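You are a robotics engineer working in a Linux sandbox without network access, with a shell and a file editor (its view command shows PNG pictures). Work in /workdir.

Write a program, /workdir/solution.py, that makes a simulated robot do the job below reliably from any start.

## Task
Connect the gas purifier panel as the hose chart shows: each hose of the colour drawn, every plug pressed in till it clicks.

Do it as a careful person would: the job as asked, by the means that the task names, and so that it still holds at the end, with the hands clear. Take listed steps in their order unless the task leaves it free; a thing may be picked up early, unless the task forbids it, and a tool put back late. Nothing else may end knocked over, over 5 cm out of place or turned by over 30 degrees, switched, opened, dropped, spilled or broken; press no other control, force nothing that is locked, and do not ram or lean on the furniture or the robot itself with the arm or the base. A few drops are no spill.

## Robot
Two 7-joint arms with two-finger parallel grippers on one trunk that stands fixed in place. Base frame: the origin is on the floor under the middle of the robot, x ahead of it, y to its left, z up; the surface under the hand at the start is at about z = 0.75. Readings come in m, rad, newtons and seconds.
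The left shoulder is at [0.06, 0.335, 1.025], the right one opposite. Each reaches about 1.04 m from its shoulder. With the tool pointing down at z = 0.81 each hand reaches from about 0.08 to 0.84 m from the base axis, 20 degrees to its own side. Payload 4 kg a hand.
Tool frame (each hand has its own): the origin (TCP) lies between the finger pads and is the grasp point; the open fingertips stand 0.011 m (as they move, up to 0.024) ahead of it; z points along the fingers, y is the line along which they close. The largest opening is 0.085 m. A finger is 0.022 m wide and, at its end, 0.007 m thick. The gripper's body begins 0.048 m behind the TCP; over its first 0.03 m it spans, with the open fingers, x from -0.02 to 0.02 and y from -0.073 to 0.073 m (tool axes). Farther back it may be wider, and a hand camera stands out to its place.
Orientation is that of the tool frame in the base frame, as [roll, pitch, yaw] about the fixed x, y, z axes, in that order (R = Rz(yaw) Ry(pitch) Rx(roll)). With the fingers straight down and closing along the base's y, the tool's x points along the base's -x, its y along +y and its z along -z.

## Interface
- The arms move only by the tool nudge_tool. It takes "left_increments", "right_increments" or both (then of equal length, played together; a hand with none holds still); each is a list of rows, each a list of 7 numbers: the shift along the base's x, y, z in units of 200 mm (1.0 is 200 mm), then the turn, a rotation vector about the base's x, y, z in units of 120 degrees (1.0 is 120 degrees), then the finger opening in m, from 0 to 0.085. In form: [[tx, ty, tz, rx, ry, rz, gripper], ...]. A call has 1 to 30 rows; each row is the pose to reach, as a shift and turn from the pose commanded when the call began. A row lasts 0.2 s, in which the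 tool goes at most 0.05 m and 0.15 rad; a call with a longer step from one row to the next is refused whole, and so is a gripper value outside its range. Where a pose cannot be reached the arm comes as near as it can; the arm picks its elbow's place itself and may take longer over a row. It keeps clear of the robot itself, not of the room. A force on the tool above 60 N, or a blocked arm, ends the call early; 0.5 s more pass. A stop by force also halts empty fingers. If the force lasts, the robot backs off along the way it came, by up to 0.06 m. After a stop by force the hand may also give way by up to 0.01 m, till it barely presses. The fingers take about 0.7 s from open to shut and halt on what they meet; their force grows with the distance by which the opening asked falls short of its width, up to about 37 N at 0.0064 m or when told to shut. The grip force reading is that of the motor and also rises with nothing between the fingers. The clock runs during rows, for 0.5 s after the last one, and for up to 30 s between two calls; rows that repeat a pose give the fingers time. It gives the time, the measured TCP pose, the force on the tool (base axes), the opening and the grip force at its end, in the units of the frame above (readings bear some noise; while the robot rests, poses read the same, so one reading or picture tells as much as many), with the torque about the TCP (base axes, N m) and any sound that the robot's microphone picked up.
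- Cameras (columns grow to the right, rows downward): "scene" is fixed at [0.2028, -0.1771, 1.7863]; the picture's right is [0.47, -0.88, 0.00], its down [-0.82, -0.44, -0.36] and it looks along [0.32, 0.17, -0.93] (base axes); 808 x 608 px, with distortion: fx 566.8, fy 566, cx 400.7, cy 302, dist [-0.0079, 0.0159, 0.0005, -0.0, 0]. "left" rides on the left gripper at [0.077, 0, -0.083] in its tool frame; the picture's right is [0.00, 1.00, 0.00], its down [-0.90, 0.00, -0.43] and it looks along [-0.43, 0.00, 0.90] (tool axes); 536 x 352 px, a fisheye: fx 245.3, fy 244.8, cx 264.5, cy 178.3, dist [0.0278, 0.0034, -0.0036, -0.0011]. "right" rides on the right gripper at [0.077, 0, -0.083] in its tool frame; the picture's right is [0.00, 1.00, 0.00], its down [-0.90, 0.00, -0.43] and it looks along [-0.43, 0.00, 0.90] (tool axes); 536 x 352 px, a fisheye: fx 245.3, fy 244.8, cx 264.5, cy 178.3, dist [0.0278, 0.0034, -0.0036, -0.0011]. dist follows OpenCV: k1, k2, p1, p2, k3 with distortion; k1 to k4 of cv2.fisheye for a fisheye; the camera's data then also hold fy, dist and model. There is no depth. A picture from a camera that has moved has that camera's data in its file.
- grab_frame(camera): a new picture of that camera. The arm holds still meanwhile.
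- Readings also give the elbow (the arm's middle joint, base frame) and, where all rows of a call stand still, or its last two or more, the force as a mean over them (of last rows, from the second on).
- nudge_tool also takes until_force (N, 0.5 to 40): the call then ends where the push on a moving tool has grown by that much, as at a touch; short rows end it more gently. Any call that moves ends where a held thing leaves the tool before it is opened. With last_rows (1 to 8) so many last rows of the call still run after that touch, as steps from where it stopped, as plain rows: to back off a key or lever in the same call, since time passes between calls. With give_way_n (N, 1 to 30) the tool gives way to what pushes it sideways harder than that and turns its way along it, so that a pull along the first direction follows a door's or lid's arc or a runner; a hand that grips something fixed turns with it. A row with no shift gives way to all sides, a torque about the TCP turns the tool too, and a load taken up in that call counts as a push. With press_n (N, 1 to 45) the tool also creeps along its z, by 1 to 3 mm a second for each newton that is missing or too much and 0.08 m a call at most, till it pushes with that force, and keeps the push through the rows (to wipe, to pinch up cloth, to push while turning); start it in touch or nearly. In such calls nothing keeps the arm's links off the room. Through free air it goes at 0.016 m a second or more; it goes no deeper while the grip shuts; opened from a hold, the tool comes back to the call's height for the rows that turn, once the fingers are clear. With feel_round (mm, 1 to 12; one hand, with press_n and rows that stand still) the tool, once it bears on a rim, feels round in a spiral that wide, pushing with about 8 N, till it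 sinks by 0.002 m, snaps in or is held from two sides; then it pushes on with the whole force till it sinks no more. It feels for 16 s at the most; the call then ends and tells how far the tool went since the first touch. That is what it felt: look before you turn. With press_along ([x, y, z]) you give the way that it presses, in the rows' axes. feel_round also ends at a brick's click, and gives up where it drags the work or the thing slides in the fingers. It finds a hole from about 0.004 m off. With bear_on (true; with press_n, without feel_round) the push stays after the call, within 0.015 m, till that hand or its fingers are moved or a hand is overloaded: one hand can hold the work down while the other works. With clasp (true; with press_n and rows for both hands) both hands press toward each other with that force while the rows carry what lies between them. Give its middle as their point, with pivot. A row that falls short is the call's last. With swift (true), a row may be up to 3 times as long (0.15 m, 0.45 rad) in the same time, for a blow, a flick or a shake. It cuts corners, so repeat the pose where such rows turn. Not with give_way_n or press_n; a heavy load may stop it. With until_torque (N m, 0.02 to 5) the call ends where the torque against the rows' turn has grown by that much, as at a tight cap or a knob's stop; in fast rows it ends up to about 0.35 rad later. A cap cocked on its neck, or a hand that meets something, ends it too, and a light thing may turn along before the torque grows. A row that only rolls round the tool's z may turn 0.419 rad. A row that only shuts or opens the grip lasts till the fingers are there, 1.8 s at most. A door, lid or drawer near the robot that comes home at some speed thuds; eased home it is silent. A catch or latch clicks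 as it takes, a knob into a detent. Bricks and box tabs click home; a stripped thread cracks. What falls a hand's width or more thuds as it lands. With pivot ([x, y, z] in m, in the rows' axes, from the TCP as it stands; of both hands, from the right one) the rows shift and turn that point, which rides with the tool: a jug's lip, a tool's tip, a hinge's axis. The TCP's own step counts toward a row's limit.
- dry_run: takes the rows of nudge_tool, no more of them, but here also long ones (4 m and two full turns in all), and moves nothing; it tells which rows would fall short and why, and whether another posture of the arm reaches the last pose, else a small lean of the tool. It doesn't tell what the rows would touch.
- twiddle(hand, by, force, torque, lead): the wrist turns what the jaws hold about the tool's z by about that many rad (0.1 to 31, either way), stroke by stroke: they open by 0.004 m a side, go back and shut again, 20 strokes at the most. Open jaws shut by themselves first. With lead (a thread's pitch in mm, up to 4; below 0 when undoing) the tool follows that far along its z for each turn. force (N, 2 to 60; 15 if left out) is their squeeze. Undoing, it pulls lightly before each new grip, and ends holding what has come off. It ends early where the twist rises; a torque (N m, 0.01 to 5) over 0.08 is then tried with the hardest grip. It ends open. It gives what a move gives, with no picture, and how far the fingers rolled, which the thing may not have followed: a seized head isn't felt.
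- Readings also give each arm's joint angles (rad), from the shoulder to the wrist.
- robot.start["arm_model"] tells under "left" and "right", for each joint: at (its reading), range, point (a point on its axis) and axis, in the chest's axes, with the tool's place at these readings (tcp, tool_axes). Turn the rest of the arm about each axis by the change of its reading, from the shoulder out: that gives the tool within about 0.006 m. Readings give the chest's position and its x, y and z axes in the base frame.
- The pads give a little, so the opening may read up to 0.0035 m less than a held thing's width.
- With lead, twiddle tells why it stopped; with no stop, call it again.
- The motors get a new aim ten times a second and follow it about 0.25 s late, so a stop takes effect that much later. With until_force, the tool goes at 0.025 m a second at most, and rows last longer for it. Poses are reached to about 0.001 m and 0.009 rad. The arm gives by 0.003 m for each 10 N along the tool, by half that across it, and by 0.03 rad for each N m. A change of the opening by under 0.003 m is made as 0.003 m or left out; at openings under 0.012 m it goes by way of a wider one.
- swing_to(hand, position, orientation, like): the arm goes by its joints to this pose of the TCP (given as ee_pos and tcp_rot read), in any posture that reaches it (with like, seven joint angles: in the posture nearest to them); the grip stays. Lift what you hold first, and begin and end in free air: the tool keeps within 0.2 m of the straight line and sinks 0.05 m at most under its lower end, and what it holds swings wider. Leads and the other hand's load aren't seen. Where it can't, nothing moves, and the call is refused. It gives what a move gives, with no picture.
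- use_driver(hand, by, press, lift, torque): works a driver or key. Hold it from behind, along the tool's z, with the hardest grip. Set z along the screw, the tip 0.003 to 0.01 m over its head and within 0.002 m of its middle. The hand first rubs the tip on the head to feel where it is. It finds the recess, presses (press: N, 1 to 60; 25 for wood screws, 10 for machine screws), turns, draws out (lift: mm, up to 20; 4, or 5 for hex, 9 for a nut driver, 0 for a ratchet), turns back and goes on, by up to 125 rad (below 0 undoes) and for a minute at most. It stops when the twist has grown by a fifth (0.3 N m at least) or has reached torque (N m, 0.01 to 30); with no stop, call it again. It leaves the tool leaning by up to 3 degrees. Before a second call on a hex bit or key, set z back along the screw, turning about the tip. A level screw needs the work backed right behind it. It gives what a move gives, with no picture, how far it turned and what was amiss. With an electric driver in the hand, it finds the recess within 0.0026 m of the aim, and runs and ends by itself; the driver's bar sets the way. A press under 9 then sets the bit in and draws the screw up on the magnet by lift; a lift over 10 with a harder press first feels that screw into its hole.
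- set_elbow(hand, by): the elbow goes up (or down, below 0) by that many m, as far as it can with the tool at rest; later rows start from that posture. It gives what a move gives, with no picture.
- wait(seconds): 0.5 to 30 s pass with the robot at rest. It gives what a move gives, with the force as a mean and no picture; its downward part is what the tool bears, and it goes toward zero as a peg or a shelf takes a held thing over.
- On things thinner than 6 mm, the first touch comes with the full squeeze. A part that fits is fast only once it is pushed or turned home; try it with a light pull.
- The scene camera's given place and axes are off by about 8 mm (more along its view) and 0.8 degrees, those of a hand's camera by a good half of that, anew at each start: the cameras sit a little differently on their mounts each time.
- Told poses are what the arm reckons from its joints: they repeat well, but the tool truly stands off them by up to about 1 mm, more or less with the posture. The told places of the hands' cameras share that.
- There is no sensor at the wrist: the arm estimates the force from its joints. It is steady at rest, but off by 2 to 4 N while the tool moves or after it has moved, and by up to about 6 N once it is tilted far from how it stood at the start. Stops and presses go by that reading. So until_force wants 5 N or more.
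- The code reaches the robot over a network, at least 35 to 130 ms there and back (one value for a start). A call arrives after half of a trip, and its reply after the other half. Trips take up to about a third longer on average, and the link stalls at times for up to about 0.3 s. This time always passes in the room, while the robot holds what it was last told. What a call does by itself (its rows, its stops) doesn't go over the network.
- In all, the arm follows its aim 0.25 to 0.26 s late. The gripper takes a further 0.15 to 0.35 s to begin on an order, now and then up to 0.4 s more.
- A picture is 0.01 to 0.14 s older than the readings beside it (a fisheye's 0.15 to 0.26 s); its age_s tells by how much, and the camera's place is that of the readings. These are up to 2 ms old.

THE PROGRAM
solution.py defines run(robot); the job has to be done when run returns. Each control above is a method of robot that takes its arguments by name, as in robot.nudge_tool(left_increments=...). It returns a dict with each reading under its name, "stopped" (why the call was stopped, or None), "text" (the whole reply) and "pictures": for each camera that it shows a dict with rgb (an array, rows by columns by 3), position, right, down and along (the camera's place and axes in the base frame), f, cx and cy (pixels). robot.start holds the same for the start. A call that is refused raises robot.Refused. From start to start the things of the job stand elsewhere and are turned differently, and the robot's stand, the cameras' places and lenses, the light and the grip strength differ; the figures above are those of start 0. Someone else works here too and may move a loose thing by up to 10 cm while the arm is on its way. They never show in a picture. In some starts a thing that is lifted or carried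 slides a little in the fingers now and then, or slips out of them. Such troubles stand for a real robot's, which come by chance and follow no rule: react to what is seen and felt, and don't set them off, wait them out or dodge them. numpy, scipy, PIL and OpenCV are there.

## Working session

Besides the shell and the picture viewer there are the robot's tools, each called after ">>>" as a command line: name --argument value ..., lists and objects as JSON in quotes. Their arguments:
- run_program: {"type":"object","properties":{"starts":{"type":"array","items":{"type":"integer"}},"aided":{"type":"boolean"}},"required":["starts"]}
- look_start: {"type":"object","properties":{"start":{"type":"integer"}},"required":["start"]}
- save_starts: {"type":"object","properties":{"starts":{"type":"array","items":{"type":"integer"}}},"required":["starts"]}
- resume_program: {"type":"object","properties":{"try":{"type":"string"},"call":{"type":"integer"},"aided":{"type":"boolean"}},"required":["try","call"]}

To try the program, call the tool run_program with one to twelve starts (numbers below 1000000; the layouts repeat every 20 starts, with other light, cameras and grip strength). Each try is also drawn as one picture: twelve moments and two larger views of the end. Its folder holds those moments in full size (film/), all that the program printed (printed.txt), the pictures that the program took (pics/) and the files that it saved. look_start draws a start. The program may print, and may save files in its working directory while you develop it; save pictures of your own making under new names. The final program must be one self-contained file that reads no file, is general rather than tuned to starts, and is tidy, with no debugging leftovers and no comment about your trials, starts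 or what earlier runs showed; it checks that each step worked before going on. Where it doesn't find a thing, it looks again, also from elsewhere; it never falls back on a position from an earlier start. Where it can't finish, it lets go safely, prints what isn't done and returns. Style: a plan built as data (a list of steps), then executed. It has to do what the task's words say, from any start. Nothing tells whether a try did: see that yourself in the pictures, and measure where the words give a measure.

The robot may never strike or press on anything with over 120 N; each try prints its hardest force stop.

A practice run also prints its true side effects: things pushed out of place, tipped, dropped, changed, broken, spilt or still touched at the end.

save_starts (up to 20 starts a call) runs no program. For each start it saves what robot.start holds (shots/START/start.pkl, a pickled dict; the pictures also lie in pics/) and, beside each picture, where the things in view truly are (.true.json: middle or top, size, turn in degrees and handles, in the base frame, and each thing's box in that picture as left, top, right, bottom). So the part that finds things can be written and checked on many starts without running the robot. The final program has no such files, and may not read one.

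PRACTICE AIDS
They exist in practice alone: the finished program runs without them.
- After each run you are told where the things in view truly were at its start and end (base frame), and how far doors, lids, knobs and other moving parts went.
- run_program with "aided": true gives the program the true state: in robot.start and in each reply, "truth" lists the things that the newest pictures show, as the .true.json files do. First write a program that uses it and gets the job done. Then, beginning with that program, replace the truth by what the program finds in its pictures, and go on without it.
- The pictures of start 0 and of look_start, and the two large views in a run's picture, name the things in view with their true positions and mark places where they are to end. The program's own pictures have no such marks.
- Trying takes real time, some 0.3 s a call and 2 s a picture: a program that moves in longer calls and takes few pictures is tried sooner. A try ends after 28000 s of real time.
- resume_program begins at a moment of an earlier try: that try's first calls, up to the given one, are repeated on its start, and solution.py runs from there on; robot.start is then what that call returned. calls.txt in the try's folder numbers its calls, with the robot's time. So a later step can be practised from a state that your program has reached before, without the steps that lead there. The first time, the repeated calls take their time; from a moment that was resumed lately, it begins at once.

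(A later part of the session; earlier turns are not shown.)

```bash
cd /workdir && cat src/a_base.py src/b_view.py
```

```text
"""Connect the gas purifier panel as its hose chart shows.

The plugs lie flat but have to go in upright. So one hand lifts a hose by one plug, the other hand catches the
hanging plug from above, and the first hand lets go and catches its own plug the same way. Then both hands carry
the hose to the panel and press one plug after the other in till it clicks. All is measured with the hand cameras.
"""
import copy
from collections import namedtuple

import cv2
import numpy as np
from scipy.optimize import least_squares
from scipy.spatial.transform import Rotation

HANDS = ("left", "right")
SIDE = {"left": 1, "right": -1}
OTHER = {"left": "right", "right": "left"}
UP = np.array([0.0, 0.0, 1.0])

# The panel: its sockets as (forward, left) from its middle, in m.
TABLE_Z = 0.75
PANEL_HEIGHT = 0.04
PANEL_HALF = np.array([0.109, 0.178])
SOCKETS = {
    "HELIUM": (0.066, 0.150), "HYDROGEN": (0.0, 0.150), "AIR": (-0.066, 0.150),
    "OXYGEN IN": (0.078, 0.078), "MOISTURE IN": (0.026, 0.078),
    "DUST IN": (-0.026, 0.078), "CARBON IN": (-0.078, 0.078),
    "OXYGEN OUT": (0.078, -0.078), "MOISTURE OUT": (0.026, -0.078),
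    "DUST OUT": (-0.026, -0.078), "CARBON OUT": (-0.078, -0.078),
    "CARRIER": (0.066, -0.150), "FUEL": (0.0, -0.150), "FLAME": (-0.066, -0.150),
}
LAYOUT = np.array(list(SOCKETS.values()))

# A plug: a coloured cylinder with a metal pin in front and the hose behind. Its place is that cylinder's middle.
PLUG_RADIUS = 0.0075
PLUG_HALF = 0.013
PLUG_TIP = 0.025
HOSE_LENGTH = 0.26
HOSE_RADIUS = 0.002
# Each colour's least and greatest hue, and its saturation.
COLOURS = {"brown": (0.21, 0.56, 0.31), "red": (-0.2, 0.21, 0.6), "blue": (0.15, 0.62, 0.38)}


class Trouble(Exception):
    """A step did not work."""


# ---------------------------------------------------------------- geometry

def unit(v):
    v = np.asarray(v, float)
    return v / np.linalg.norm(v)


def turn(vector):
    return cv2.Rodrigues(np.asarray(vector, float))[0]


def turn_between(start, end):
    return Rotation.from_matrix(end @ start.T).as_rotvec()


def wrap(angle):
    return (angle + np.pi) % (2 * np.pi) - np.pi


def heading(degrees):
    return np.array([np.cos(np.radians(degrees)), np.sin(np.radians(degrees)), 0.0])


def lean(azimuth, tilt, axis=-UP):
    """Tool axes with the fingers `tilt` degrees off `axis`, the wrist and the camera toward `azimuth`."""
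    out = heading(azimuth)
    out = unit(out - axis * (out @ axis))
    sin, cos = np.sin(np.radians(tilt)), np.cos(np.radians(tilt))
    x, z = out * cos + axis * sin, axis * cos - out * sin
    return np.column_stack([x, np.cross(z, x), z])


def on_panel(panel, places):
    """Base coordinates of places on the top of a panel given as (x, y, z, yaw)."""
    places = np.asarray(places, float)
    flat = np.concatenate([places, np.zeros(places.shape[:-1] + (1,))], -1)
    return flat @ turn(UP * panel[3]).T + panel[:3]


def panel_place(panel, points):
    return ((np.asarray(points) - panel[:3]) @ turn(UP * panel[3]))[..., :2]


def panel_gap(panel, points):
    """How far points lie outside the panel's outline."""
    return np.linalg.norm(np.maximum(abs(panel_place(panel, points)) - PANEL_HALF, 0), axis=-1)


# ---------------------------------------------------------------- the robot

class Arm:
    """One arm's kinematics, used to choose postures that keep its joints off their limits."""

    CRAMPED = 0.3       # m from wrist to shoulder, under which the elbow nears its limit

    def __init__(self, hand, start):
        model, chest = start["arm_model"][hand], np.array(start["chest position"])
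        self.side = SIDE[hand]
        self.at, self.range = np.array(model["at"]), np.array(model["range"])
        self.points = np.array(model["point"]) + chest
        self.axes = np.array([unit(axis) for axis in model["axis"]])
        self.tcp, self.tool = np.array(model["tcp"]) + chest, np.array(model["tool_axes"]).T
        self.shoulder, elbow, wrist = self.points[[1, 3, 5]]
        self.upper, self.fore = np.linalg.norm(elbow - self.shoulder), np.linalg.norm(wrist - elbow)
        self.hand = np.linalg.norm(self.tcp - wrist)

    def forward(self, joints):
        rot, shift, points, axes = np.eye(3), np.zeros(3), [], []
        for point, axis, angle in zip(self.points, self.axes, joints - self.at):
            points.append(rot @ point + shift)
            axes.append(rot @ axis)
            step = turn(axes[-1] * angle)
            rot, shift = step @ rot, step @ (shift - points[-1]) + points[-1]
        return rot @ self.tcp + shift, rot @ self.tool, np.array(points), np.array(axes)

    def stretch(self, position, rot):
        """How far the wrist lies from the shoulder."""
        return np.linalg.norm(position - self.hand * rot[:, 2] - self.shoulder)

    def reaches(self, position, rot):
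        return self.stretch(position, rot) < self.upper + self.fore - 0.02

    def elbow(self, position, rot, swivel):
        """Where the elbow lies when it is turned `swivel` degrees outward, and the way it goes on from there."""
        line = position - self.hand * rot[:, 2] - self.shoulder
        length, line = np.linalg.norm(line), unit(line)
        along = (self.upper ** 2 - self.fore ** 2 + length ** 2) / (2 * length)
        bend = turn(-line * self.side * np.radians(swivel)) @ unit(UP - line * line[2])
        return self.shoulder + line * along + bend * np.sqrt(max(self.upper ** 2 - along ** 2, 0)), np.cross(line, bend)

    def solve(self, position, rot, swivel):
        """Joint angles with the elbow `swivel` degrees outward and the wrist bent backward."""
        elbow, round_line = self.elbow(position, rot, swivel)
        joints = np.array([0, 1.1, -1.2, 1.6, 1.4, 0.9, 2.0])
        for _ in range(100):
            at, tool, points, axes = self.forward(joints)
            error = np.r_[position - at, 0.3 * turn_between(tool, rot), round_line @ (elbow - points[3])]
            if np.linalg.norm(error) < 3e-4:
                if wrap(joints[5]) > 0:
                    joints[4:] = joints[4] + np.pi, -joints[5], joints[6] + np.pi
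                return wrap(joints)
            swing = np.r_[np.cross(axes[:3], points[3] - points[:3]) @ round_line, np.zeros(4)]
            jacobian = np.vstack([np.cross(axes, at - points).T, 0.3 * axes.T, swing])
            change = jacobian.T @ np.linalg.solve(jacobian @ jacobian.T + 1e-5 * np.eye(7), error)
            joints += change * min(1, 0.4 / np.abs(change).max())
        return None

    def posture(self, position, rot):
        for swivel in (60, 45, 75, 30):
            joints = self.solve(position, rot, swivel)
            if joints is not None and np.all((joints > self.range[:, 0] + 0.1) & (joints < self.range[:, 1] - 0.1)):
                return joints
        return None


class Rig:
    """Moves the hands to poses given in the base frame, and takes their pictures."""

    ROW_TURN = 0.14
    MOST_ROWS = 30

    def __init__(self, robot):
        self.robot, self.reading = robot, robot.start
        self.arms = {hand: Arm(hand, robot.start) for hand in HANDS}
        self.opening = {hand: min(self.width(hand), 0.085) for hand in HANDS}
        self.mount = {hand: np.zeros(6) for hand in HANDS}
        self.white = {hand: np.ones(3) for hand in HANDS}

    def pose(self, hand):
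        rot = Rotation.from_euler("xyz", self.reading[hand + "_tcp_rot"]).as_matrix()
        return np.array(self.reading[hand + "_ee_pos"], float), rot

    def is_at(self, hand, position, rot):
        at, tool = self.pose(hand)
        return np.linalg.norm(at - position) < 0.005 and np.linalg.norm(turn_between(tool, rot)) < 0.04

    def width(self, hand):
        return self.reading[hand + "_width"]

    def heard(self, sound):
        return sound in str(self.reading.get("heard"))

    def path(self, legs, step):
        """Rows of poses along legs, each leg {hand: (position, rot, opening)} with None for what stays."""
        now = {hand: (*self.pose(hand), self.opening[hand]) for leg in legs for hand in leg}
        rows = []
        for leg in legs:
            goal = {hand: tuple(old if new is None else new for old, new in zip(now[hand], leg.get(hand, [None] * 3)))
                    for hand in now}
            shift = {hand: goal[hand][0] - now[hand][0] for hand in now}
            spin = {hand: turn_between(now[hand][1], goal[hand][1]) for hand in now}
            count = 1 + int(max(max(np.linalg.norm(shift[hand]) / step, np.linalg.norm(spin[hand]) / self.ROW_TURN)
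                                for hand in now))
            rows += [{hand: (now[hand][0] + shift[hand] * k / count, turn(spin[hand] * k / count) @ now[hand][1],
                             goal[hand][2]) for hand in now} for k in range(1, count + 1)]
            now = goal
        return rows

    def play(self, rows, **options):
        """Run rows of poses in one call. True if the hands reached the last one."""
        increments = {}
        for hand in rows[0]:
            at, tool = self.pose(hand)
            increments[hand + "_increments"] = [
                [*((position - at) / 0.2), *(turn_between(tool, rot) / np.radians(120)), opening]
                for position, rot, opening in (row[hand] for row in rows)]
            self.opening[hand] = rows[-1][hand][2]
        self.reading = self.robot.nudge_tool(**increments, **options)
        return not self.reading["stopped"] and all(self.is_at(hand, *goal[:2]) for hand, goal in rows[-1].items())

    def move(self, *legs, step=0.04, rest=0, **options):
        """Go along legs, and once more toward where an arm fell short. True if the hands arrived."""
        rows = self.path(legs, step)
        rows += [rows[-1]] * rest
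        for first in range(0, len(rows), self.MOST_ROWS):
            part = rows[first:first + self.MOST_ROWS]
            if self.play(part, **options):
                continue
            if self.reading["stopped"]:
                return False
            for hand in part[-1]:
                self.ease(hand)
            if not self.play((self.path(part[-1:], step) + part[-1:])[:self.MOST_ROWS], **options):
                return False
        return True

    def ease(self, hand):
        """Lower an elbow that has crept up: the wrist then comes straight, and the hand follows badly."""
        drop = self.reading[hand + "_elbow"][2] - self.arms[hand].elbow(*self.pose(hand), 75)[0][2]
        if drop > 0.04 and self.reading[hand + "_joint angles"][5] > -0.65:
            self.reading = self.robot.set_elbow(hand=hand, by=-drop)

    def twisted(self, hand):
        """Whether the arm has left its working posture, with the wrist flipped or the elbow inward."""
        joints, wanted = self.reading[hand + "_joint angles"], self.arms[hand].posture(*self.pose(hand))
        return wanted is None or joints[1] < 0.1 or np.abs(wanted - joints).max() > 1.6

    def grip(self, hand, opening):
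        self.opening[hand] = opening
        self.reading = self.robot.nudge_tool(**{hand + "_increments": [[0, 0, 0, 0, 0, 0, opening]]})

    def press(self, hand, force, spin=np.zeros(3), **options):
        """Press straight down with shut fingers, turning the hand by `spin` meanwhile."""
        rows = [[0, 0, 0, *(spin * share / np.radians(120)), 0] for share in (0.25, 0.5, 0.75, 1, 1)]
        self.reading = self.robot.nudge_tool(**{hand + "_increments": rows}, press_n=force, press_along=[0, 0, -1],
                                             **options)

    def swing(self, hand, position, rot):
        """Go to a pose by the joints, into a posture that leaves room to work. True if it was reached."""
        joints = self.arms[hand].posture(position, rot)
        if joints is None:
            return False
        try:
            self.reading = self.robot.swing_to(hand=hand, position=list(position), like=list(joints),
                                               orientation=list(Rotation.from_matrix(rot).as_euler("xyz")))
        except self.robot.Refused:
            return False
        return self.is_at(hand, position, rot)

    def wait(self, seconds):
        self.reading = self.robot.wait(seconds=seconds)

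    def look(self, hand):
        picture = self.robot.grab_frame(camera=hand)["pictures"][hand]
        return View(picture, hand, self.white[hand]).mounted(self.mount[hand])

# ---------------------------------------------------------------- pictures

class View:
    """A picture of a hand's fisheye camera, with that camera's place."""

    def __init__(self, picture, hand, white=1.0):
        self.hand = hand
        self.rgb = (np.asarray(picture["rgb"]) / white).astype(np.float32)
        self.grey = self.rgb.mean(2)
        self.position = np.array(picture["position"], float)
        left, _, right = np.linalg.svd(np.column_stack([picture["right"], picture["down"], picture["along"]]))
        self.axes = left @ right
        self.focal = np.array([picture["f"], picture.get("fy", picture["f"])])
        self.centre = np.array([picture["cx"], picture["cy"]])
        self.lens = np.r_[np.array(picture["dist"], float)[3::-1], 1]

    def mounted(self, error):
        """The same view with the camera shifted and turned by the error of its mount."""
        view = copy.copy(self)
        view.position = self.position + self.axes @ error[:3]
        view.axes = self.axes @ turn(error[3:])
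        return view

    def project(self, points):
        local = (np.asarray(points, float) - self.position) @ self.axes
        radius = np.hypot(local[..., 0], local[..., 1]) + 1e-12
        angle = np.minimum(np.arctan2(radius, local[..., 2]), 1.45)
        scale = angle * np.polyval(self.lens, angle * angle) / radius
        return local[..., :2] * scale[..., None] * self.focal + self.centre

    def sample(self, image, points):
        return sample(image, self.project(points))

    def shows(self, points):
        """Which points lie near the camera and in the part of its picture that the fingers leave free."""
        right, down = np.moveaxis((self.project(points) - self.centre) / self.focal, -1, 0)
        return (abs(down + 0.28) < 0.4) & (np.hypot(right, down) < 1) & (self.pixels_per_metre(points) > 560)

    def pixels_per_metre(self, points):
        return self.focal[0] / np.linalg.norm(points - self.position, axis=-1)

    def chroma(self, colour):
        """How far each pixel is from grey toward the colour, and how bright it is in that colour."""
        red, green, blue = np.moveaxis(cv2.GaussianBlur(self.rgb, (0, 0), 0.6), 2, 0)
        strong, middle, weak = (blue, green, red) if colour == "blue" else (red, green, blue)
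        low, high, _ = COLOURS[colour]
        hue = (middle - weak) / np.maximum(strong - weak, 1)
        gate = np.clip(np.minimum(hue - low, high - hue) / 0.08 + 0.5, 0, 1)
        return gate * np.maximum(strong - middle, 0), strong

    def tint(self, colour):
        """1 where the picture has a plug's colour, 0 where it has not."""
        chroma, bright = self.chroma(colour)
        return np.clip(chroma / (bright + 12) / COLOURS[colour][2] * 1.6 - 0.3, 0, 1)


def sample(image, pixels):
    flat = np.asarray(pixels, np.float32).reshape(-1, 2)
    width = min(len(flat), 4096)
    padded = np.pad(flat, ((0, -len(flat) % width), (0, 0))).reshape(-1, width, 2)
    values = cv2.remap(image, padded, None, cv2.INTER_LINEAR)
    return values.reshape((-1,) + image.shape[2:])[:len(flat)].reshape(np.shape(pixels)[:-1] + image.shape[2:])


def level_grid(x_range, y_range, z, step):
    x, y = np.meshgrid(np.arange(*x_range, step), np.arange(*y_range, step), indexing="ij")
    return np.stack([x, y, np.full_like(x, z)], -1)


def socket_pattern(step):
    """A socket from above: a dark hole within a dark ring."""
    half = int(0.012 / step)
    radius = np.hypot(*np.mgrid[-half:half + 1, -half:half + 1]) * step
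    hole = np.clip((0.0035 - radius) / step + 0.5, 0, 1)
    ring = np.clip((0.0013 - abs(radius - 0.009)) / step + 0.5, 0, 1)
    return cv2.GaussianBlur((1 - hole - 0.75 * ring).astype(np.float32), (0, 0), 0.0006 / step)


def find_panel(views, seated):
    """The panel's rough pose, from where its free sockets and seated plugs fit best, and how well they fit (0 to 1)."""
    step, z = 0.001, TABLE_Z + PANEL_HEIGHT
    grid, pattern = level_grid((0.25, 0.95), (-0.45, 0.5), z, step), socket_pattern(step)
    noise = np.random.default_rng(0).normal(size=grid.shape[:2]).astype(np.float32)
    free = np.max([cv2.matchTemplate(view.sample(view.grey, grid) + noise, pattern, cv2.TM_CCOEFF_NORMED)
                   for view in views], 0)
    scores = {None: np.pad(np.clip(free, 0, 1) ** 2, len(pattern) // 2)}
    for colour in set(seated.values()):
        tints = [view.sample(view.tint(colour), grid + PLUG_HALF * UP) for view in views]
        scores[colour] = 0.7 * np.max([cv2.erode(cv2.blur(tint, (3, 3)), np.ones((7, 7))) for tint in tints], 0)
    scores = {kind: cv2.GaussianBlur(cv2.dilate(score, np.ones((9, 9))), (0, 0), 2)[::2, ::2]
              for kind, score in scores.items()}
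    best = (0, None)
    for yaw in np.radians(np.arange(-30, 31, 1.0)):
        offsets = np.round(on_panel([0, 0, 0, yaw], LAYOUT)[:, :2] / (2 * step)).astype(int)
        total = np.mean([np.roll(scores[seated.get(name)], -offset, (0, 1))
                         for name, offset in zip(SOCKETS, offsets)], 0)
        i, j = np.unravel_index(total.argmax(), total.shape)
        if total[i, j] > best[0]:
            best = (total[i, j], np.r_[grid[2 * i, 2 * j], yaw])
    return best[1], best[0]


def find_socket(view, place, within):
    """The free socket that the view shows near a place, as a point at that height, or None."""
    step = 0.0004
    pattern = socket_pattern(step)
    reach = int(within / step)
    half = (reach + len(pattern) // 2) * step
    patch = view.sample(view.grey, place + level_grid((-half, half + step / 2), (-half, half + step / 2), 0, step))
    score = cv2.matchTemplate(patch, pattern, cv2.TM_CCOEFF_NORMED)
    i, j = np.unravel_index(score.argmax(), score.shape)
    if score[i, j] < 0.72 or min(i, j) == 0 or max(i, j) == 2 * reach:
        return None
    fine = [0.5 * (a - c) / (a - 2 * b + c) for a, b, c in (score[i - 1:i + 2, j], score[i, j - 1:j + 2])]
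    return place + step * np.array([i - reach + fine[0], j - reach + fine[1], 0])


def refine_panel(views, rough, free, yaw):
    """The panel's pose fitted to the free sockets seen, near `yaw` where they tell none; None if none is seen."""
    def posed(values):
        return np.insert(values, 2, rough[2])

    seen = [(SOCKETS[name], point) for view in views for name in free
            for point in [find_socket(view, on_panel(rough, SOCKETS[name]), 0.012)] if point is not None]
    if not seen:
        return None
    places, points = zip(*seen)
    fit = least_squares(lambda values: np.r_[(on_panel(posed(values), places) - points).ravel() / 0.001,
                                             (values[2] - yaw) / 0.02], rough[[0, 1, 3]], loss="soft_l1", x_scale=0.001)
    return posed(fit.x)


def calibrate(views, panel):
    """The panel's pose and both cameras' mount errors, fitted to the sockets seen; None if too few agree."""
    def mounted(values):
        return [view.mounted(values[4:10] if view.hand == "left" else values[10:]) for view in views]

    def misfit(values):
        sockets = on_panel(values[:4], LAYOUT)
        pixels = np.array([view.project(sockets) for view in mounted(values)])
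        return np.r_[(pixels[which, socket] - found).ravel() / 0.3, (values[2] - panel[2]) / 0.0003,
                     values[4:] / np.tile([0.004] * 3 + [0.008] * 3, 2)]

    values = np.r_[panel, np.zeros(12)]
    for within in (0.015, 0.006):
        seen = [(i, k, view.project(point)) for i, view in enumerate(mounted(values))
                for k, place in enumerate(on_panel(values[:4], LAYOUT))
                for point in [find_socket(view, place, within)] if point is not None]
        if len(seen) < 12:
            return None
        which, socket, found = (np.array(column) for column in zip(*seen))
        fit = least_squares(misfit, values, loss="soft_l1", x_scale=0.001)
        values = fit.x
    good = np.linalg.norm(fit.fun[:2 * len(seen)].reshape(-1, 2), axis=1) < 4
    if any(sum(views[i].hand == hand for i in which[good]) < 10 for hand in HANDS):
        return None
    return values[:4], {"left": values[4:10], "right": values[10:]}


def white_of(views, panel):
    """The colour cast of a camera, from the grey top of the panel."""
    spots = on_panel(panel, [(a, b) for a in np.linspace(-0.1, 0.1, 9) for b in (-0.172, -0.11, 0.11, 0.172)])
    seen = np.concatenate([view.sample(view.rgb, spots) for view in views])
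    seen = seen[seen.min(1) > 0.5 * np.percentile(seen, 90)]
    return np.median(seen / seen[:, 1:2], 0)
```

```bash
cd /workdir && cat src/c_plug.py
```

```text
# ---------------------------------------------------------------- plugs

Plug = namedtuple("Plug", "place axis match")


def outline(view, place, axis):
    """Points of a plug's coloured outline in a view, and the outline's outward normals in the picture."""
    sight = view.position - place
    along = sight @ axis
    facing = sight - along * axis
    edge = np.arccos(min(PLUG_RADIUS / np.linalg.norm(facing), 0.9))
    u, v = unit(facing), np.cross(axis, unit(facing))
    points, tangents = [], []
    for sign in (1, -1):
        for level in np.linspace(-0.8, 0.8, 12) * PLUG_HALF:
            points.append(level * axis + PLUG_RADIUS * (u * np.cos(edge) + v * sign * np.sin(edge)))
            tangents.append(axis)
        face_seen = sign * along > PLUG_HALF
        spread = np.linspace(-0.65, 0.65, 12)
        for angle in np.pi + spread[abs(spread) > 0.35] * (np.pi - edge) if face_seen else spread * edge:
            points.append(sign * PLUG_HALF * axis + PLUG_RADIUS * (u * np.cos(angle) + v * np.sin(angle)))
            tangents.append(v * np.cos(angle) - u * np.sin(angle))
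    points = place + np.array(points)
    pixels = view.project(points)
    normals = (view.project(points + 1e-4 * np.array(tangents)) - pixels)[:, ::-1] * [1, -1]
    normals /= np.linalg.norm(normals, axis=1, keepdims=True) + 1e-12
    return points, pixels, normals * np.sign(np.sum(normals * (pixels - view.project(place)), 1))[:, None]


def edge_offsets(chroma, pixels, normals, reach):
    """How far along each normal the colour ends, in pixels, and how sharply."""
    steps = np.arange(-reach - 1, reach + 1.01, 0.25)
    profile = sample(chroma, pixels[:, None] + steps[:, None] * normals[:, None])
    fall, steps = profile[:, :-6] - profile[:, 6:], steps[3:-3]
    peak = (fall * np.exp(-0.5 * (steps / reach) ** 2)).argmax(1)
    weight = np.maximum(fall, 0) ** 2 * (abs(steps - steps[peak][:, None]) <= 1) + 1e-9
    return (weight * steps).sum(1) / weight.sum(1), fall[np.arange(len(fall)), peak]


def fit_plug(views, colour, place, axis, slack, frame=np.eye(3)):
    """Fit a plug to its outline in some views. Slack is how far it may shift (m) and turn (rad) in the frame."""
    chromas = [view.chroma(colour)[0] for view in views]
    total, slack = np.zeros(6), np.array(slack)
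    for reach in (0.005, 0.004, 0.003, 0.002, 0.002, 0.0015, 0.0015, 0.0015):
        rows, targets, matches = [np.diag(1 / slack)], [-total / slack], []
        for view, chroma in zip(views, chromas):
            points, pixels, normals = outline(view, place, axis)
            pixel_reach = max(2.0, reach * view.pixels_per_metre(place))
            offsets, sharp = edge_offsets(chroma, pixels, normals, pixel_reach)
            sure = np.clip(sharp / max(0.5 * np.median(sharp), 4), 0, 1)
            weight = sure / np.sqrt(1 + (offsets / (0.35 * pixel_reach)) ** 2) / 0.6
            motions = [*frame.T, *(np.cross(way, points - place) for way in frame.T)]
            slopes = [np.sum((view.project(points + 1e-4 * motion) - pixels) * normals, 1) / 1e-4 for motion in motions]
            rows.append(np.transpose(slopes) * weight[:, None])
            targets.append(offsets * weight)
            matches.append(np.mean((sure > 0.6) & (abs(offsets) < 1.2)))
        change = np.linalg.lstsq(np.vstack(rows), np.concatenate(targets), rcond=None)[0]
        total += change
        place, axis = place + frame @ change[:3], turn(frame @ change[3:]) @ axis
    return Plug(place, axis, np.array(matches))


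def refit_plug(views, colour, plug):
    """Fit a hanging plug again with one more view, which may show it leaning otherwise than the first ones did."""
    sight = unit(plug.place - views[-1].position)
    fits = [fit_plug(views, colour, plug.place, turn(sight * angle) @ plug.axis, [0.005] * 3 + [0.2] * 3)
            for angle in (0, -0.25, 0.25, -0.5, 0.5)]
    return max(fits, key=lambda fit: fit.match.sum() + fit.match[-1])


def bar_scores(tint, shapes):
    """How well a coloured bar fits at each place of a 1 mm grid, and its direction there.

    `shapes` gives the bar and the margin that has to be free, from the distances along and across its middle.
    """
    offsets = np.moveaxis(np.mgrid[-20:21, -20:21], 0, 2) * 0.001
    yaws, scores = np.arange(-90, 90, 15), []
    for yaw in yaws:
        bar, margin = shapes(abs(offsets @ heading(yaw)[:2]), abs(offsets @ heading(yaw + 90)[:2]))
        scores.append(cv2.filter2D(tint, -1, bar / bar.sum() - margin / margin.sum()))
    return np.max(scores, 0), yaws[np.argmax(scores, 0)]


def lying_plugs(view, colour, z, radius):
    """The plugs of a colour that lie flat at about a height, in front of a camera that looks down."""
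    def shapes(along, across):
        outside = np.maximum(along - PLUG_HALF, across - PLUG_RADIUS)
        return outside < -0.001, abs(outside - 0.004) < 0.002

    x, y = view.position[:2] + view.axes[:2, 2] * (view.position[2] - z)
    grid = level_grid((x - radius, x + radius), (y - radius, y + radius), z, 0.001)
    best, yaws = bar_scores(view.sample(view.tint(colour), grid), shapes)
    plugs = []
    for i, j in np.argwhere((best > 0.5) & (best == cv2.dilate(best, np.ones((15, 15))))):
        axis = heading(yaws[i, j])
        plug = fit_plug([view], colour, grid[i, j], axis, [0.005, 0.005, 0.0003, 0.01, 0.01, 0.3])
        red, _, blue = view.sample(view.rgb, plug.place[None])[0]
        if plug.match[0] > 0.6 and (colour != "brown" or blue > 0.3 * red):
            plugs.append(plug)
    return plugs


def lying_cord(views, colour, panel):
    """A stretch of cord that most views show on the table, with room round it, given like a plug; or None."""
    def shapes(along, across):
        return (along < 0.018) & (across < 0.0015), (along < 0.018) & (across > 0.005) & (across < 0.014)

    grid = level_grid((0.22, 0.88), (-0.5, 0.55), TABLE_Z + HOSE_RADIUS, 0.001)
    tints = np.array([view.sample(view.tint(colour), grid) for view in views])
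    shown = np.array([view.shows(grid) for view in views])
    count = shown.sum(0)
    tint = np.take_along_axis(np.sort(tints * shown, 0), len(views) - 1 - count[None] // 2, 0)[0] * (count > 1)
    plugs = cv2.dilate(cv2.erode(tint, np.ones((7, 7))), np.ones((25, 25)))
    best, yaws = bar_scores(np.minimum(tint, 0.5) * (plugs < 0.3), shapes)
    ahead, aside = np.moveaxis(panel_place(panel, grid), 2, 0)
    best *= (panel_gap(panel, grid) > 0.04) & ((ahead < 0.09) | (abs(aside) > 0.29))
    cords = []
    for i, j in np.argwhere((best > 0.2) & (best == cv2.dilate(best, np.ones((21, 21))))):
        cord = Plug(grid[i, j], heading(yaws[i, j]), best[i, j])
        view = views[tints[:, i, j].argmax()]
        cords.append((crowding(view, cord) - cord.match + 0.5 * np.hypot(*cord.place[:2]), cord))
    return min(cords, key=lambda item: item[0])[1] if cords else None


def confirms(view, colour, plug):
    """Whether a view shows a plug where another has: what is only printed on the chart fails this."""
    if view.sample(view.chroma(colour)[0], plug.place[None])[0] < 5:
        return False
    return fit_plug([view], colour, plug.place, plug.axis, [0.001] * 3 + [0.03] * 3).match[0] > 0.7


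def crowding(view, plug):
    """How much of the room that the fingers need on both sides of a lying plug is taken (0 to about 1)."""
    side = np.cross(UP, plug.axis)
    along, across = np.meshgrid(np.arange(-0.016, 0.017, 0.002), np.arange(0.011, 0.046, 0.001))
    room = np.array([plug.place + along[..., None] * plug.axis + sign * across[..., None] * side for sign in (1, -1)])
    grey = view.sample(view.grey, room)
    coloured = np.max([view.sample(view.tint(colour), room) for colour in COLOURS], 0)
    dark = grey < 0.45 * np.percentile(grey, 80)
    return np.mean(6 * coloured * (across < 0.027) + 3 * dark * (coloured < 0.1))


def has_moved(before, after, colour):
    """Whether something of the colour stands elsewhere in the second of two views from one place."""
    return np.sum(abs(cv2.GaussianBlur(after.tint(colour) - before.tint(colour), (0, 0), 1)) > 0.4) > 70


def hanging_plug(views, colour, below):
    """The plug that hangs on its hose below a point, from two or more views, or None."""
    step = 0.003
    grid = np.moveaxis(np.mgrid[-0.11:0.11:step, -0.14:0.14:step, -HOSE_LENGTH - 0.05:-0.15:step], 0, 3) + below
    score = np.ones(grid.shape[:3], np.float32)
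    for view in views:
        tint = view.tint(colour)
        size = PLUG_RADIUS * view.pixels_per_metre(grid)
        pixels = view.project(grid)
        blob = np.zeros_like(score)
        for radius in 3.5 * 1.3 ** np.arange(7):
            chosen = abs(np.log(size / radius)) <= np.log(1.3) / 2
            if chosen.any():
                spots = cv2.GaussianBlur(tint, (0, 0), 0.6 * radius) - 0.7 * cv2.GaussianBlur(tint, (0, 0), 2 * radius)
                blob[chosen] = sample(spots, pixels[chosen])
        score *= np.maximum(blob, 0)
    plugs = []
    for _ in range(4):
        peak = np.unravel_index(score.argmax(), score.shape)
        if score[peak] < 0.25 ** len(views):
            break
        plug = Plug(grid[peak], -UP, None)
        for _ in range(3):
            plug = fit_plug(views, colour, plug.place, plug.axis, [0.01] * 3 + [0.3] * 3)
            if plug.axis[2] < -np.cos(np.radians(10)) and plug.match.min() > 0.8:
                break
        plugs.append(plug)
        score[np.linalg.norm(grid - grid[peak], axis=-1) < 0.02] = 0
    plug = max(plugs, key=lambda plug: plug.match.sum(), default=None)
    return plug if plug is not None and plug.match.min() > 0.45 and plug.match.mean() > 0.6 else None
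```

```bash
cd /workdir && sed -n 1,320p src/d_job.py
```

```text
# ---------------------------------------------------------------- the job

class Job:
    GRIP_AT = np.array([0.002, 0.0, 0.02])      # where a caught plug's middle lies in the tool frame
    CATCH_HEIGHT = 0.985                        # well above the arches of hoses that are plugged in
    PRESS = 26                                  # N
    YIELD = 1.5                                 # degrees that the hand tips over under that force
    TROUBLES = 10                               # how many are put up with before a hose is laid down again
    FUMBLES = 3                                 # how often the fingers may miss before a hose is taken by its cord
    ASKEW = "held, but not fit for plugging in"
    # Ways to catch a plug, tried in turn, since a bent hose may be in the hand's way: how the hose is turned first
    # (0 not, 1 the short way, 2 the long way), and the angle between the plug and the fingers that catch it.
    CATCHES = [(0, 35), (0, 42), (1, 37), (2, 37)]
    # Poses for looking with both hands: ahead of the robot, aside of the panel, height, azimuth and tilt.
    TABLE_LOOKS = [(0.45, 0.22, 0.99, 180, 0), (0.68, 0.24, 0.98, 180, 0), (0.55, 0.36, 0.98, 180, 0),
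                   (0.38, 0.11, 0.99, 180, 0), (0.60, 0.11, 0.99, 180, 0)]

    def __init__(self, robot):
        self.rig = Rig(robot)
        self.panel = self.station = None
        self.lying = {colour: [] for colour in COLOURS}
        self.held = dict.fromkeys(HANDS)
        self.seated = {}
        self.fumbled = self.missed = 0

    def socket(self, name):
        return on_panel(self.panel, SOCKETS[name])

    # ---- moving about

    def holds(self, hand):
        return 0.010 < self.rig.width(hand) < 0.0185

    def holding(self):
        """The hands that still hold a plug."""
        for hand in HANDS:
            if not self.holds(hand):
                self.held[hand] = None
        return [hand for hand in HANDS if self.held[hand] is not None]

    def go(self, *legs, **options):
        """Move the hands. It is a trouble if they lose a plug on the way or do not arrive."""
        before = self.holding()
        arrived = self.rig.move(*legs, **options)
        if self.holding() != before:
            raise Trouble("a plug slipped out of the fingers")
        if not arrived:
            raise Trouble(f"a hand did not get to its place ({self.rig.reading['stopped'] or 'out of reach'})")

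    def rest_pose(self, hand):
        return np.array([0.44, self.panel[1] + SIDE[hand] * 0.22, 1.02]), lean(SIDE[hand] * 150, 20), 0.05

    def rise(self, tethered):
        """Take the hands up from whatever they are near, but no higher than a hose that is plugged in allows."""
        holding, leg = self.holding(), {}
        for hand in HANDS:
            position, rot = self.rig.pose(hand)
            height = 0.98 if holding != [hand] else 0.89 if tethered else 1.14
            if position[2] < height - 0.01:
                leg[hand] = (position + 0.02 * rot[:, 0] * [1, 1, 0] + (height - position[2]) * UP, None, None)
        if leg:
            self.rig.move(leg, step=0.025)

    def untwist(self):
        for hand in HANDS:
            if not self.holds(hand) and self.rig.twisted(hand):
                note("untwist", hand, self.rig.reading[hand + "_joint angles"])
                self.rig.move({hand: self.rest_pose(hand)})
                if self.rig.twisted(hand):
                    self.rig.swing(hand, *self.rest_pose(hand)[:2])

    # ---- looking round

    def look_from(self, ahead, aside, height, azimuth, tilt):
        self.go({hand: (np.array([ahead, self.panel[1] + side * aside, height]), lean(side * azimuth, tilt), 0.085)
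                 for hand, side in SIDE.items()}, rest=2)
        return [self.rig.look(hand) for hand in HANDS]

    def take_posture(self):
        """Bring the wrists round so that the hand cameras ride on the robot's side and look ahead."""
        for hand, side in SIDE.items():
            places = np.array([(0.44, 0.27, 1.03), (0.50, 0.33, 1.08), (0.40, 0.36, 1.10)]) * [1, side, 1]
            if not any(self.rig.swing(hand, place, lean(180, 0)) for place in places):
                raise Trouble(f"the {hand} arm does not get into its working posture")

    def survey(self):
        """Find the panel, calibrate the cameras on its sockets and find the hoses."""
        rig = self.rig
        for closer in (0.0, 0.03, -0.03):
            self.panel = np.zeros(4)
            views = self.look_from(0.48 + closer, 0.13 - closer / 2, 0.99 - closer, 180, 0)
            self.panel, fit = find_panel(views, {})
            note("panel", self.panel, fit)
            if fit < 0.3:
                continue
            views += self.look_from(*self.TABLE_LOOKS[0]) + self.look_from(*self.TABLE_LOOKS[1])
            views += self.look_from(self.panel[0], 0.12, 0.93, 105, 30)
            views += self.look_from(self.panel[0] + 0.01, 0.12, 0.90, 175, 28)
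            found = calibrate(views, self.panel)
            if found is not None:
                break
        else:
            raise Trouble("the panel is not to be seen")
        self.panel, rig.mount = found
        views = [view.mounted(rig.mount[view.hand]) for view in views]
        for hand in HANDS:
            rig.white[hand] = white_of([view for view in views if view.hand == hand], self.panel)
        for view in views:
            view.rgb = view.rgb / rig.white[view.hand]
        for colour in COLOURS:
            self.lying[colour] = self.choices(views[:6], colour)
            note("choices", colour, [plug.place.round(3).tolist() for plug in self.lying[colour]])
        self.station = np.array([0.43, 0.5 * self.panel[1], self.CATCH_HEIGHT])

    def follow_panel(self, views):
        """Find the panel anew, since it stands loose. True if it has been shifted."""
        rough, fit = find_panel(views, self.seated)
        free = self.open_ends(SOCKETS)
        found = refine_panel(views, rough, free, self.panel[3]) if fit > 0.2 else None
        note("follow", rough, fit, found, self.panel)
        if found is None or all(np.linalg.norm(on_panel(found, SOCKETS[name]) - self.socket(name)) < 0.003
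                                for name in free):
            return False
        self.panel = found
        return True

    def finger_room(self, plug):
        """The place along a plug on the table where the fingers get down beside the panel, or None."""
        fingers = np.array([along * plug.axis + across * np.cross(UP, plug.axis)
                            for along in (-0.013, 0, 0.013) for across in (-0.027, -0.012, 0.012, 0.027)])
        places = [plug.place + shift * plug.axis for shift in (0, 0.005, -0.005, 0.01, -0.01, 0.016, -0.016)]
        return next((place for place in places if panel_gap(self.panel, place + fingers).min() > 0.002), None)

    def loose_plugs(self, view, colour, radius):
        """The plugs of a colour that lie on the table or the panel in a view, each with how awkward it is to take."""
        found = []
        for level in (0.0, PANEL_HEIGHT):
            for plug in lying_plugs(view, colour, TABLE_Z + level + PLUG_RADIUS, radius):
                (ahead, aside), gap = panel_place(self.panel, plug.place), panel_gap(self.panel, plug.place)
                sight = unit(plug.place - view.position)
                seated = [self.socket(name) + PLUG_HALF * UP - plug.place for name in self.seated]
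                if any(np.linalg.norm(np.cross(sight, way)) < 0.014 for way in seated):
                    continue
                if gap > 0.005 if level else self.finger_room(plug) is None:
                    continue
                by_panel = 0.8 + (abs(aside) < 0.08) if level else 15 * max(0.0, 0.055 - gap)
                by_chart = 2 * max(0.0, 0.29 - abs(aside)) if ahead > 0.09 else 0.0
                found.append((crowding(view, plug) + by_panel + by_chart - plug.place[0], plug))
        return found

    def choices(self, views, colour):
        """The loose plugs of a colour that two views agree on, the one to take first in front."""
        found = [(np.linalg.norm(plug.place - view.position), cost, plug)
                 for view in views for cost, plug in self.loose_plugs(view, colour, 0.24)
                 if any(confirms(other, colour, plug) for other in views if other is not view)]
        chosen = []
        for _, cost, plug in sorted(found, key=lambda item: item[0]):
            if all(np.linalg.norm(plug.place - other.place) > 0.012 for _, other in chosen):
                chosen.append((cost, plug))
        return [plug for _, plug in sorted(chosen, key=lambda item: item[0])]

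    def search(self, colour):
        """Look over the table again, from one place after another, till a plug of the colour shows that can be had."""
        views = self.look_from(*self.TABLE_LOOKS[0])
        self.follow_panel(views)
        for pose in self.TABLE_LOOKS[1:]:
            views += self.look_from(*pose)
            if self.fumbled < self.FUMBLES:
                self.lying[colour] = self.choices(views, colour)
            if self.lying[colour]:
                return
        self.fumbled = 0
        cord = lying_cord(views, colour, self.panel)
        note("cord", cord)
        if cord is not None:
            self.rearrange(cord)
        raise Trouble(f"no {colour} plug lies free")

    def inspect(self):
        """Look at the panel: a socket that shows as free is not connected, whatever was heard."""
        self.untwist()
        views = self.look_from(self.panel[0] - 0.04, 0.13, 0.98, 180, 0)
        for name, colour in list(self.seated.items()):
            socket = self.socket(name)
            if any(find_socket(view, socket, 0.002) is not None
                   and view.sample(view.tint(colour), socket[None])[0] < 0.3 for view in views):
                print(f"the plug has come out of {name}")
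                del self.seated[name]

    # ---- taking a hose off the table

    def pick_pose(self, hand, plug, above, opening=None):
        azimuth = np.degrees(np.arctan2(plug.axis[1], plug.axis[0])) + 180 * (plug.axis[0] > 0)
        for tilt in range(0, 31, 3):
            rot = lean(azimuth, tilt)
            position = plug.place - 0.018 * rot[:, 2]
            position[2] = plug.place[2] - 0.005 - 0.023 * rot[2, 2] - 0.011 * rot[2, 0]
            if self.rig.arms[hand].reaches(position + 0.08 * UP, rot):
                break
        return position + above * UP, rot, opening

    def hover(self, plug):
        """Bring the nearer hand over something that lies, and the other one out of the way. Gives that hand."""
        hand = "left" if plug.place[1] > 0.5 * self.panel[1] else "right"
        self.go({hand: self.pick_pose(hand, plug, 0.2, 0.05), OTHER[hand]: self.rest_pose(OTHER[hand])},
                {hand: self.pick_pose(hand, plug, 0.09)}, rest=2)
        return hand

    def pinch(self, hand, plug):
        """Come down gently round something that lies, and shut the fingers."""
        rig = self.rig
        self.go({hand: self.pick_pose(hand, plug, 0.06, 0.023)}, {hand: self.pick_pose(hand, plug, 0.045)}, step=0.02)
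        rig.move({hand: self.pick_pose(hand, plug, 0)}, step=0.005, until_force=12)
        if rig.pose(hand)[0][2] > self.pick_pose(hand, plug, 0.008)[0][2]:
            raise Trouble("something is in the way of the fingers")
        rig.grip(hand, 0)

    def fetch(self, colour):
        """Take a hose of the colour by one plug, and lift it till it hangs free."""
        if not self.lying[colour]:
            self.search(colour)
        seen = self.lying[colour].pop(0)
        hand = self.hover(seen)
        self.fumbled += 1
        near = [(cost + 5 * apart, plug) for cost, plug in self.loose_plugs(self.rig.look(hand), colour, 0.12)
                for apart in [np.linalg.norm(plug.place - seen.place)]
                if apart < (0.035 if plug.match[0] > 0.9 else 0.012)]
        if not near:
            self.lying[colour] = []
            raise Trouble(f"the {colour} plug is no longer where it was")
        plug = min(near, key=lambda item: item[0])[1]
        note("lying", plug)
        place = self.finger_room(plug)
        self.pinch(hand, plug if place is None else plug._replace(place=place))
        if not self.holds(hand):
            self.rig.grip(hand, 0.03)
            raise Trouble(f"the fingers missed the {colour} plug")
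        self.held[hand] = self.ASKEW
        self.lying[colour] = [other for other in self.lying[colour] if np.linalg.norm(other.place - plug.place) > 0.055]
        self.fumbled = self.missed = 0
        self.lift(hand, plug)

    def rearrange(self, cord):
        """Take a hose by its cord and lay it out afresh."""
        cord = cord._replace(place=cord.place + 0.004 * UP)
        hand = self.hover(cord)
        self.pinch(hand, cord)
        note("pinched", self.rig.width(hand))
        self.lift(hand, cord)
        self.lay_out([hand])

    def lift(self, hand, plug):
        """Lift a plug till its hose hangs free. A hose that may run under the panel is drawn out first."""
        position = self.rig.pose(hand)[0]
        way = plug.axis * -np.sign(plug.axis[0])
        if panel_gap(self.panel, plug.place - 0.09 * way) < 0.01 < panel_gap(self.panel, plug.place):
            position += way * np.clip(position[0] - 0.29, 0, 0.08)
        top = np.array([np.clip(position[0] + 0.02, 0.42, 0.72), position[1], 1.15])
        front = np.array([self.station[0], position[1], self.station[2] + 0.245])
        self.go({hand: (position + 0.03 * UP, None, None)}, {hand: (position + 0.15 * UP, None, None)},
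                {hand: (top, lean(SIDE[hand] * 165, 28), None)}, {hand: (front, lean(SIDE[hand] * 130, 25), None)},
                step=0.035)

    def lay_out(self, hands):
        """Lay a hose down along the free strip of table in front of the panel."""
        free = np.array([max(0.31, self.panel[0] - 0.21), self.station[1], 0.79])
        aside, above = (0.09, 0.19) if len(hands) == 2 else (-0.06, 0.36)
        self.rig.move({hand: (free + [0, SIDE[hand] * aside, above], lean(SIDE[hand] * 90, 20), None)
                       for hand in hands})
        self.lower({hand: free + [0, SIDE[hand] * 0.1, 0] for hand in hands})

    def lower(self, places):
        """Lower what the hands hold, let go of it and rise."""
        self.rig.move({hand: (place, None, None) for hand, place in places.items()}, step=0.02, until_force=15)
        for hand in places:
            self.rig.grip(hand, 0.05)
        self.rise(False)

    def put_down(self, tethered):
        holding = self.holding()
        if holding and tethered:
            self.lower({hand: np.r_[self.rig.pose(hand)[0][:2], 0.85] for hand in holding})
        elif holding:
            self.lay_out(holding)

    # ---- getting both plugs upright into the hands

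    def hang_pose(self, hand, roll=0.0, droop=None):
        """Where to hold a hose, turned by `roll`, so that its free plug hangs at the station, `droop` from the hand."""
        if droop is None:
            aside, below = (0.074, 0.245) if self.held[hand] is self.ASKEW else (0.051, 0.215)
            droop = -aside * heading(SIDE[hand] * 110) - below * UP
        return self.station - turn(UP * roll) @ droop, lean(SIDE[hand] * 115, 28) @ turn(-UP * roll), None

    def watch_pose(self, hand, aside, above=0.05):
        return self.station + [0.13, SIDE[hand] * aside, above], lean(SIDE[hand] * 88, 40), 0.05

    def catch_pose(self, hand, plug, tilt, back):
        for azimuth in (100, 90, 80, 70, 60):
            rot = lean(SIDE[hand] * azimuth, tilt, plug.axis)
            position = plug.place - rot @ self.GRIP_AT
            out = unit(rot[:, 0] - plug.axis * (rot[:, 0] @ plug.axis))
            out[2] = max(out[2], -0.1)
            if self.rig.arms[hand].stretch(position + 0.12 * out, rot) > Arm.CRAMPED:
                break
        return position + back * out, rot, None

    def still_view(self, colour, hand):
        """Wait till the hose has stopped swinging. Gives the hand's view of it."""
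        self.rig.wait(4)
        view = self.rig.look(hand)
        for _ in range(5):
            self.rig.wait(0.7)
            before, view = view, self.rig.look(hand)
            note("still", np.sum(abs(cv2.GaussianBlur(view.tint(colour) - before.tint(colour), (0, 0), 1)) > 0.4))
            if not has_moved(before, view, colour):
                break
            self.rig.wait(2)
            view = self.rig.look(hand)
```

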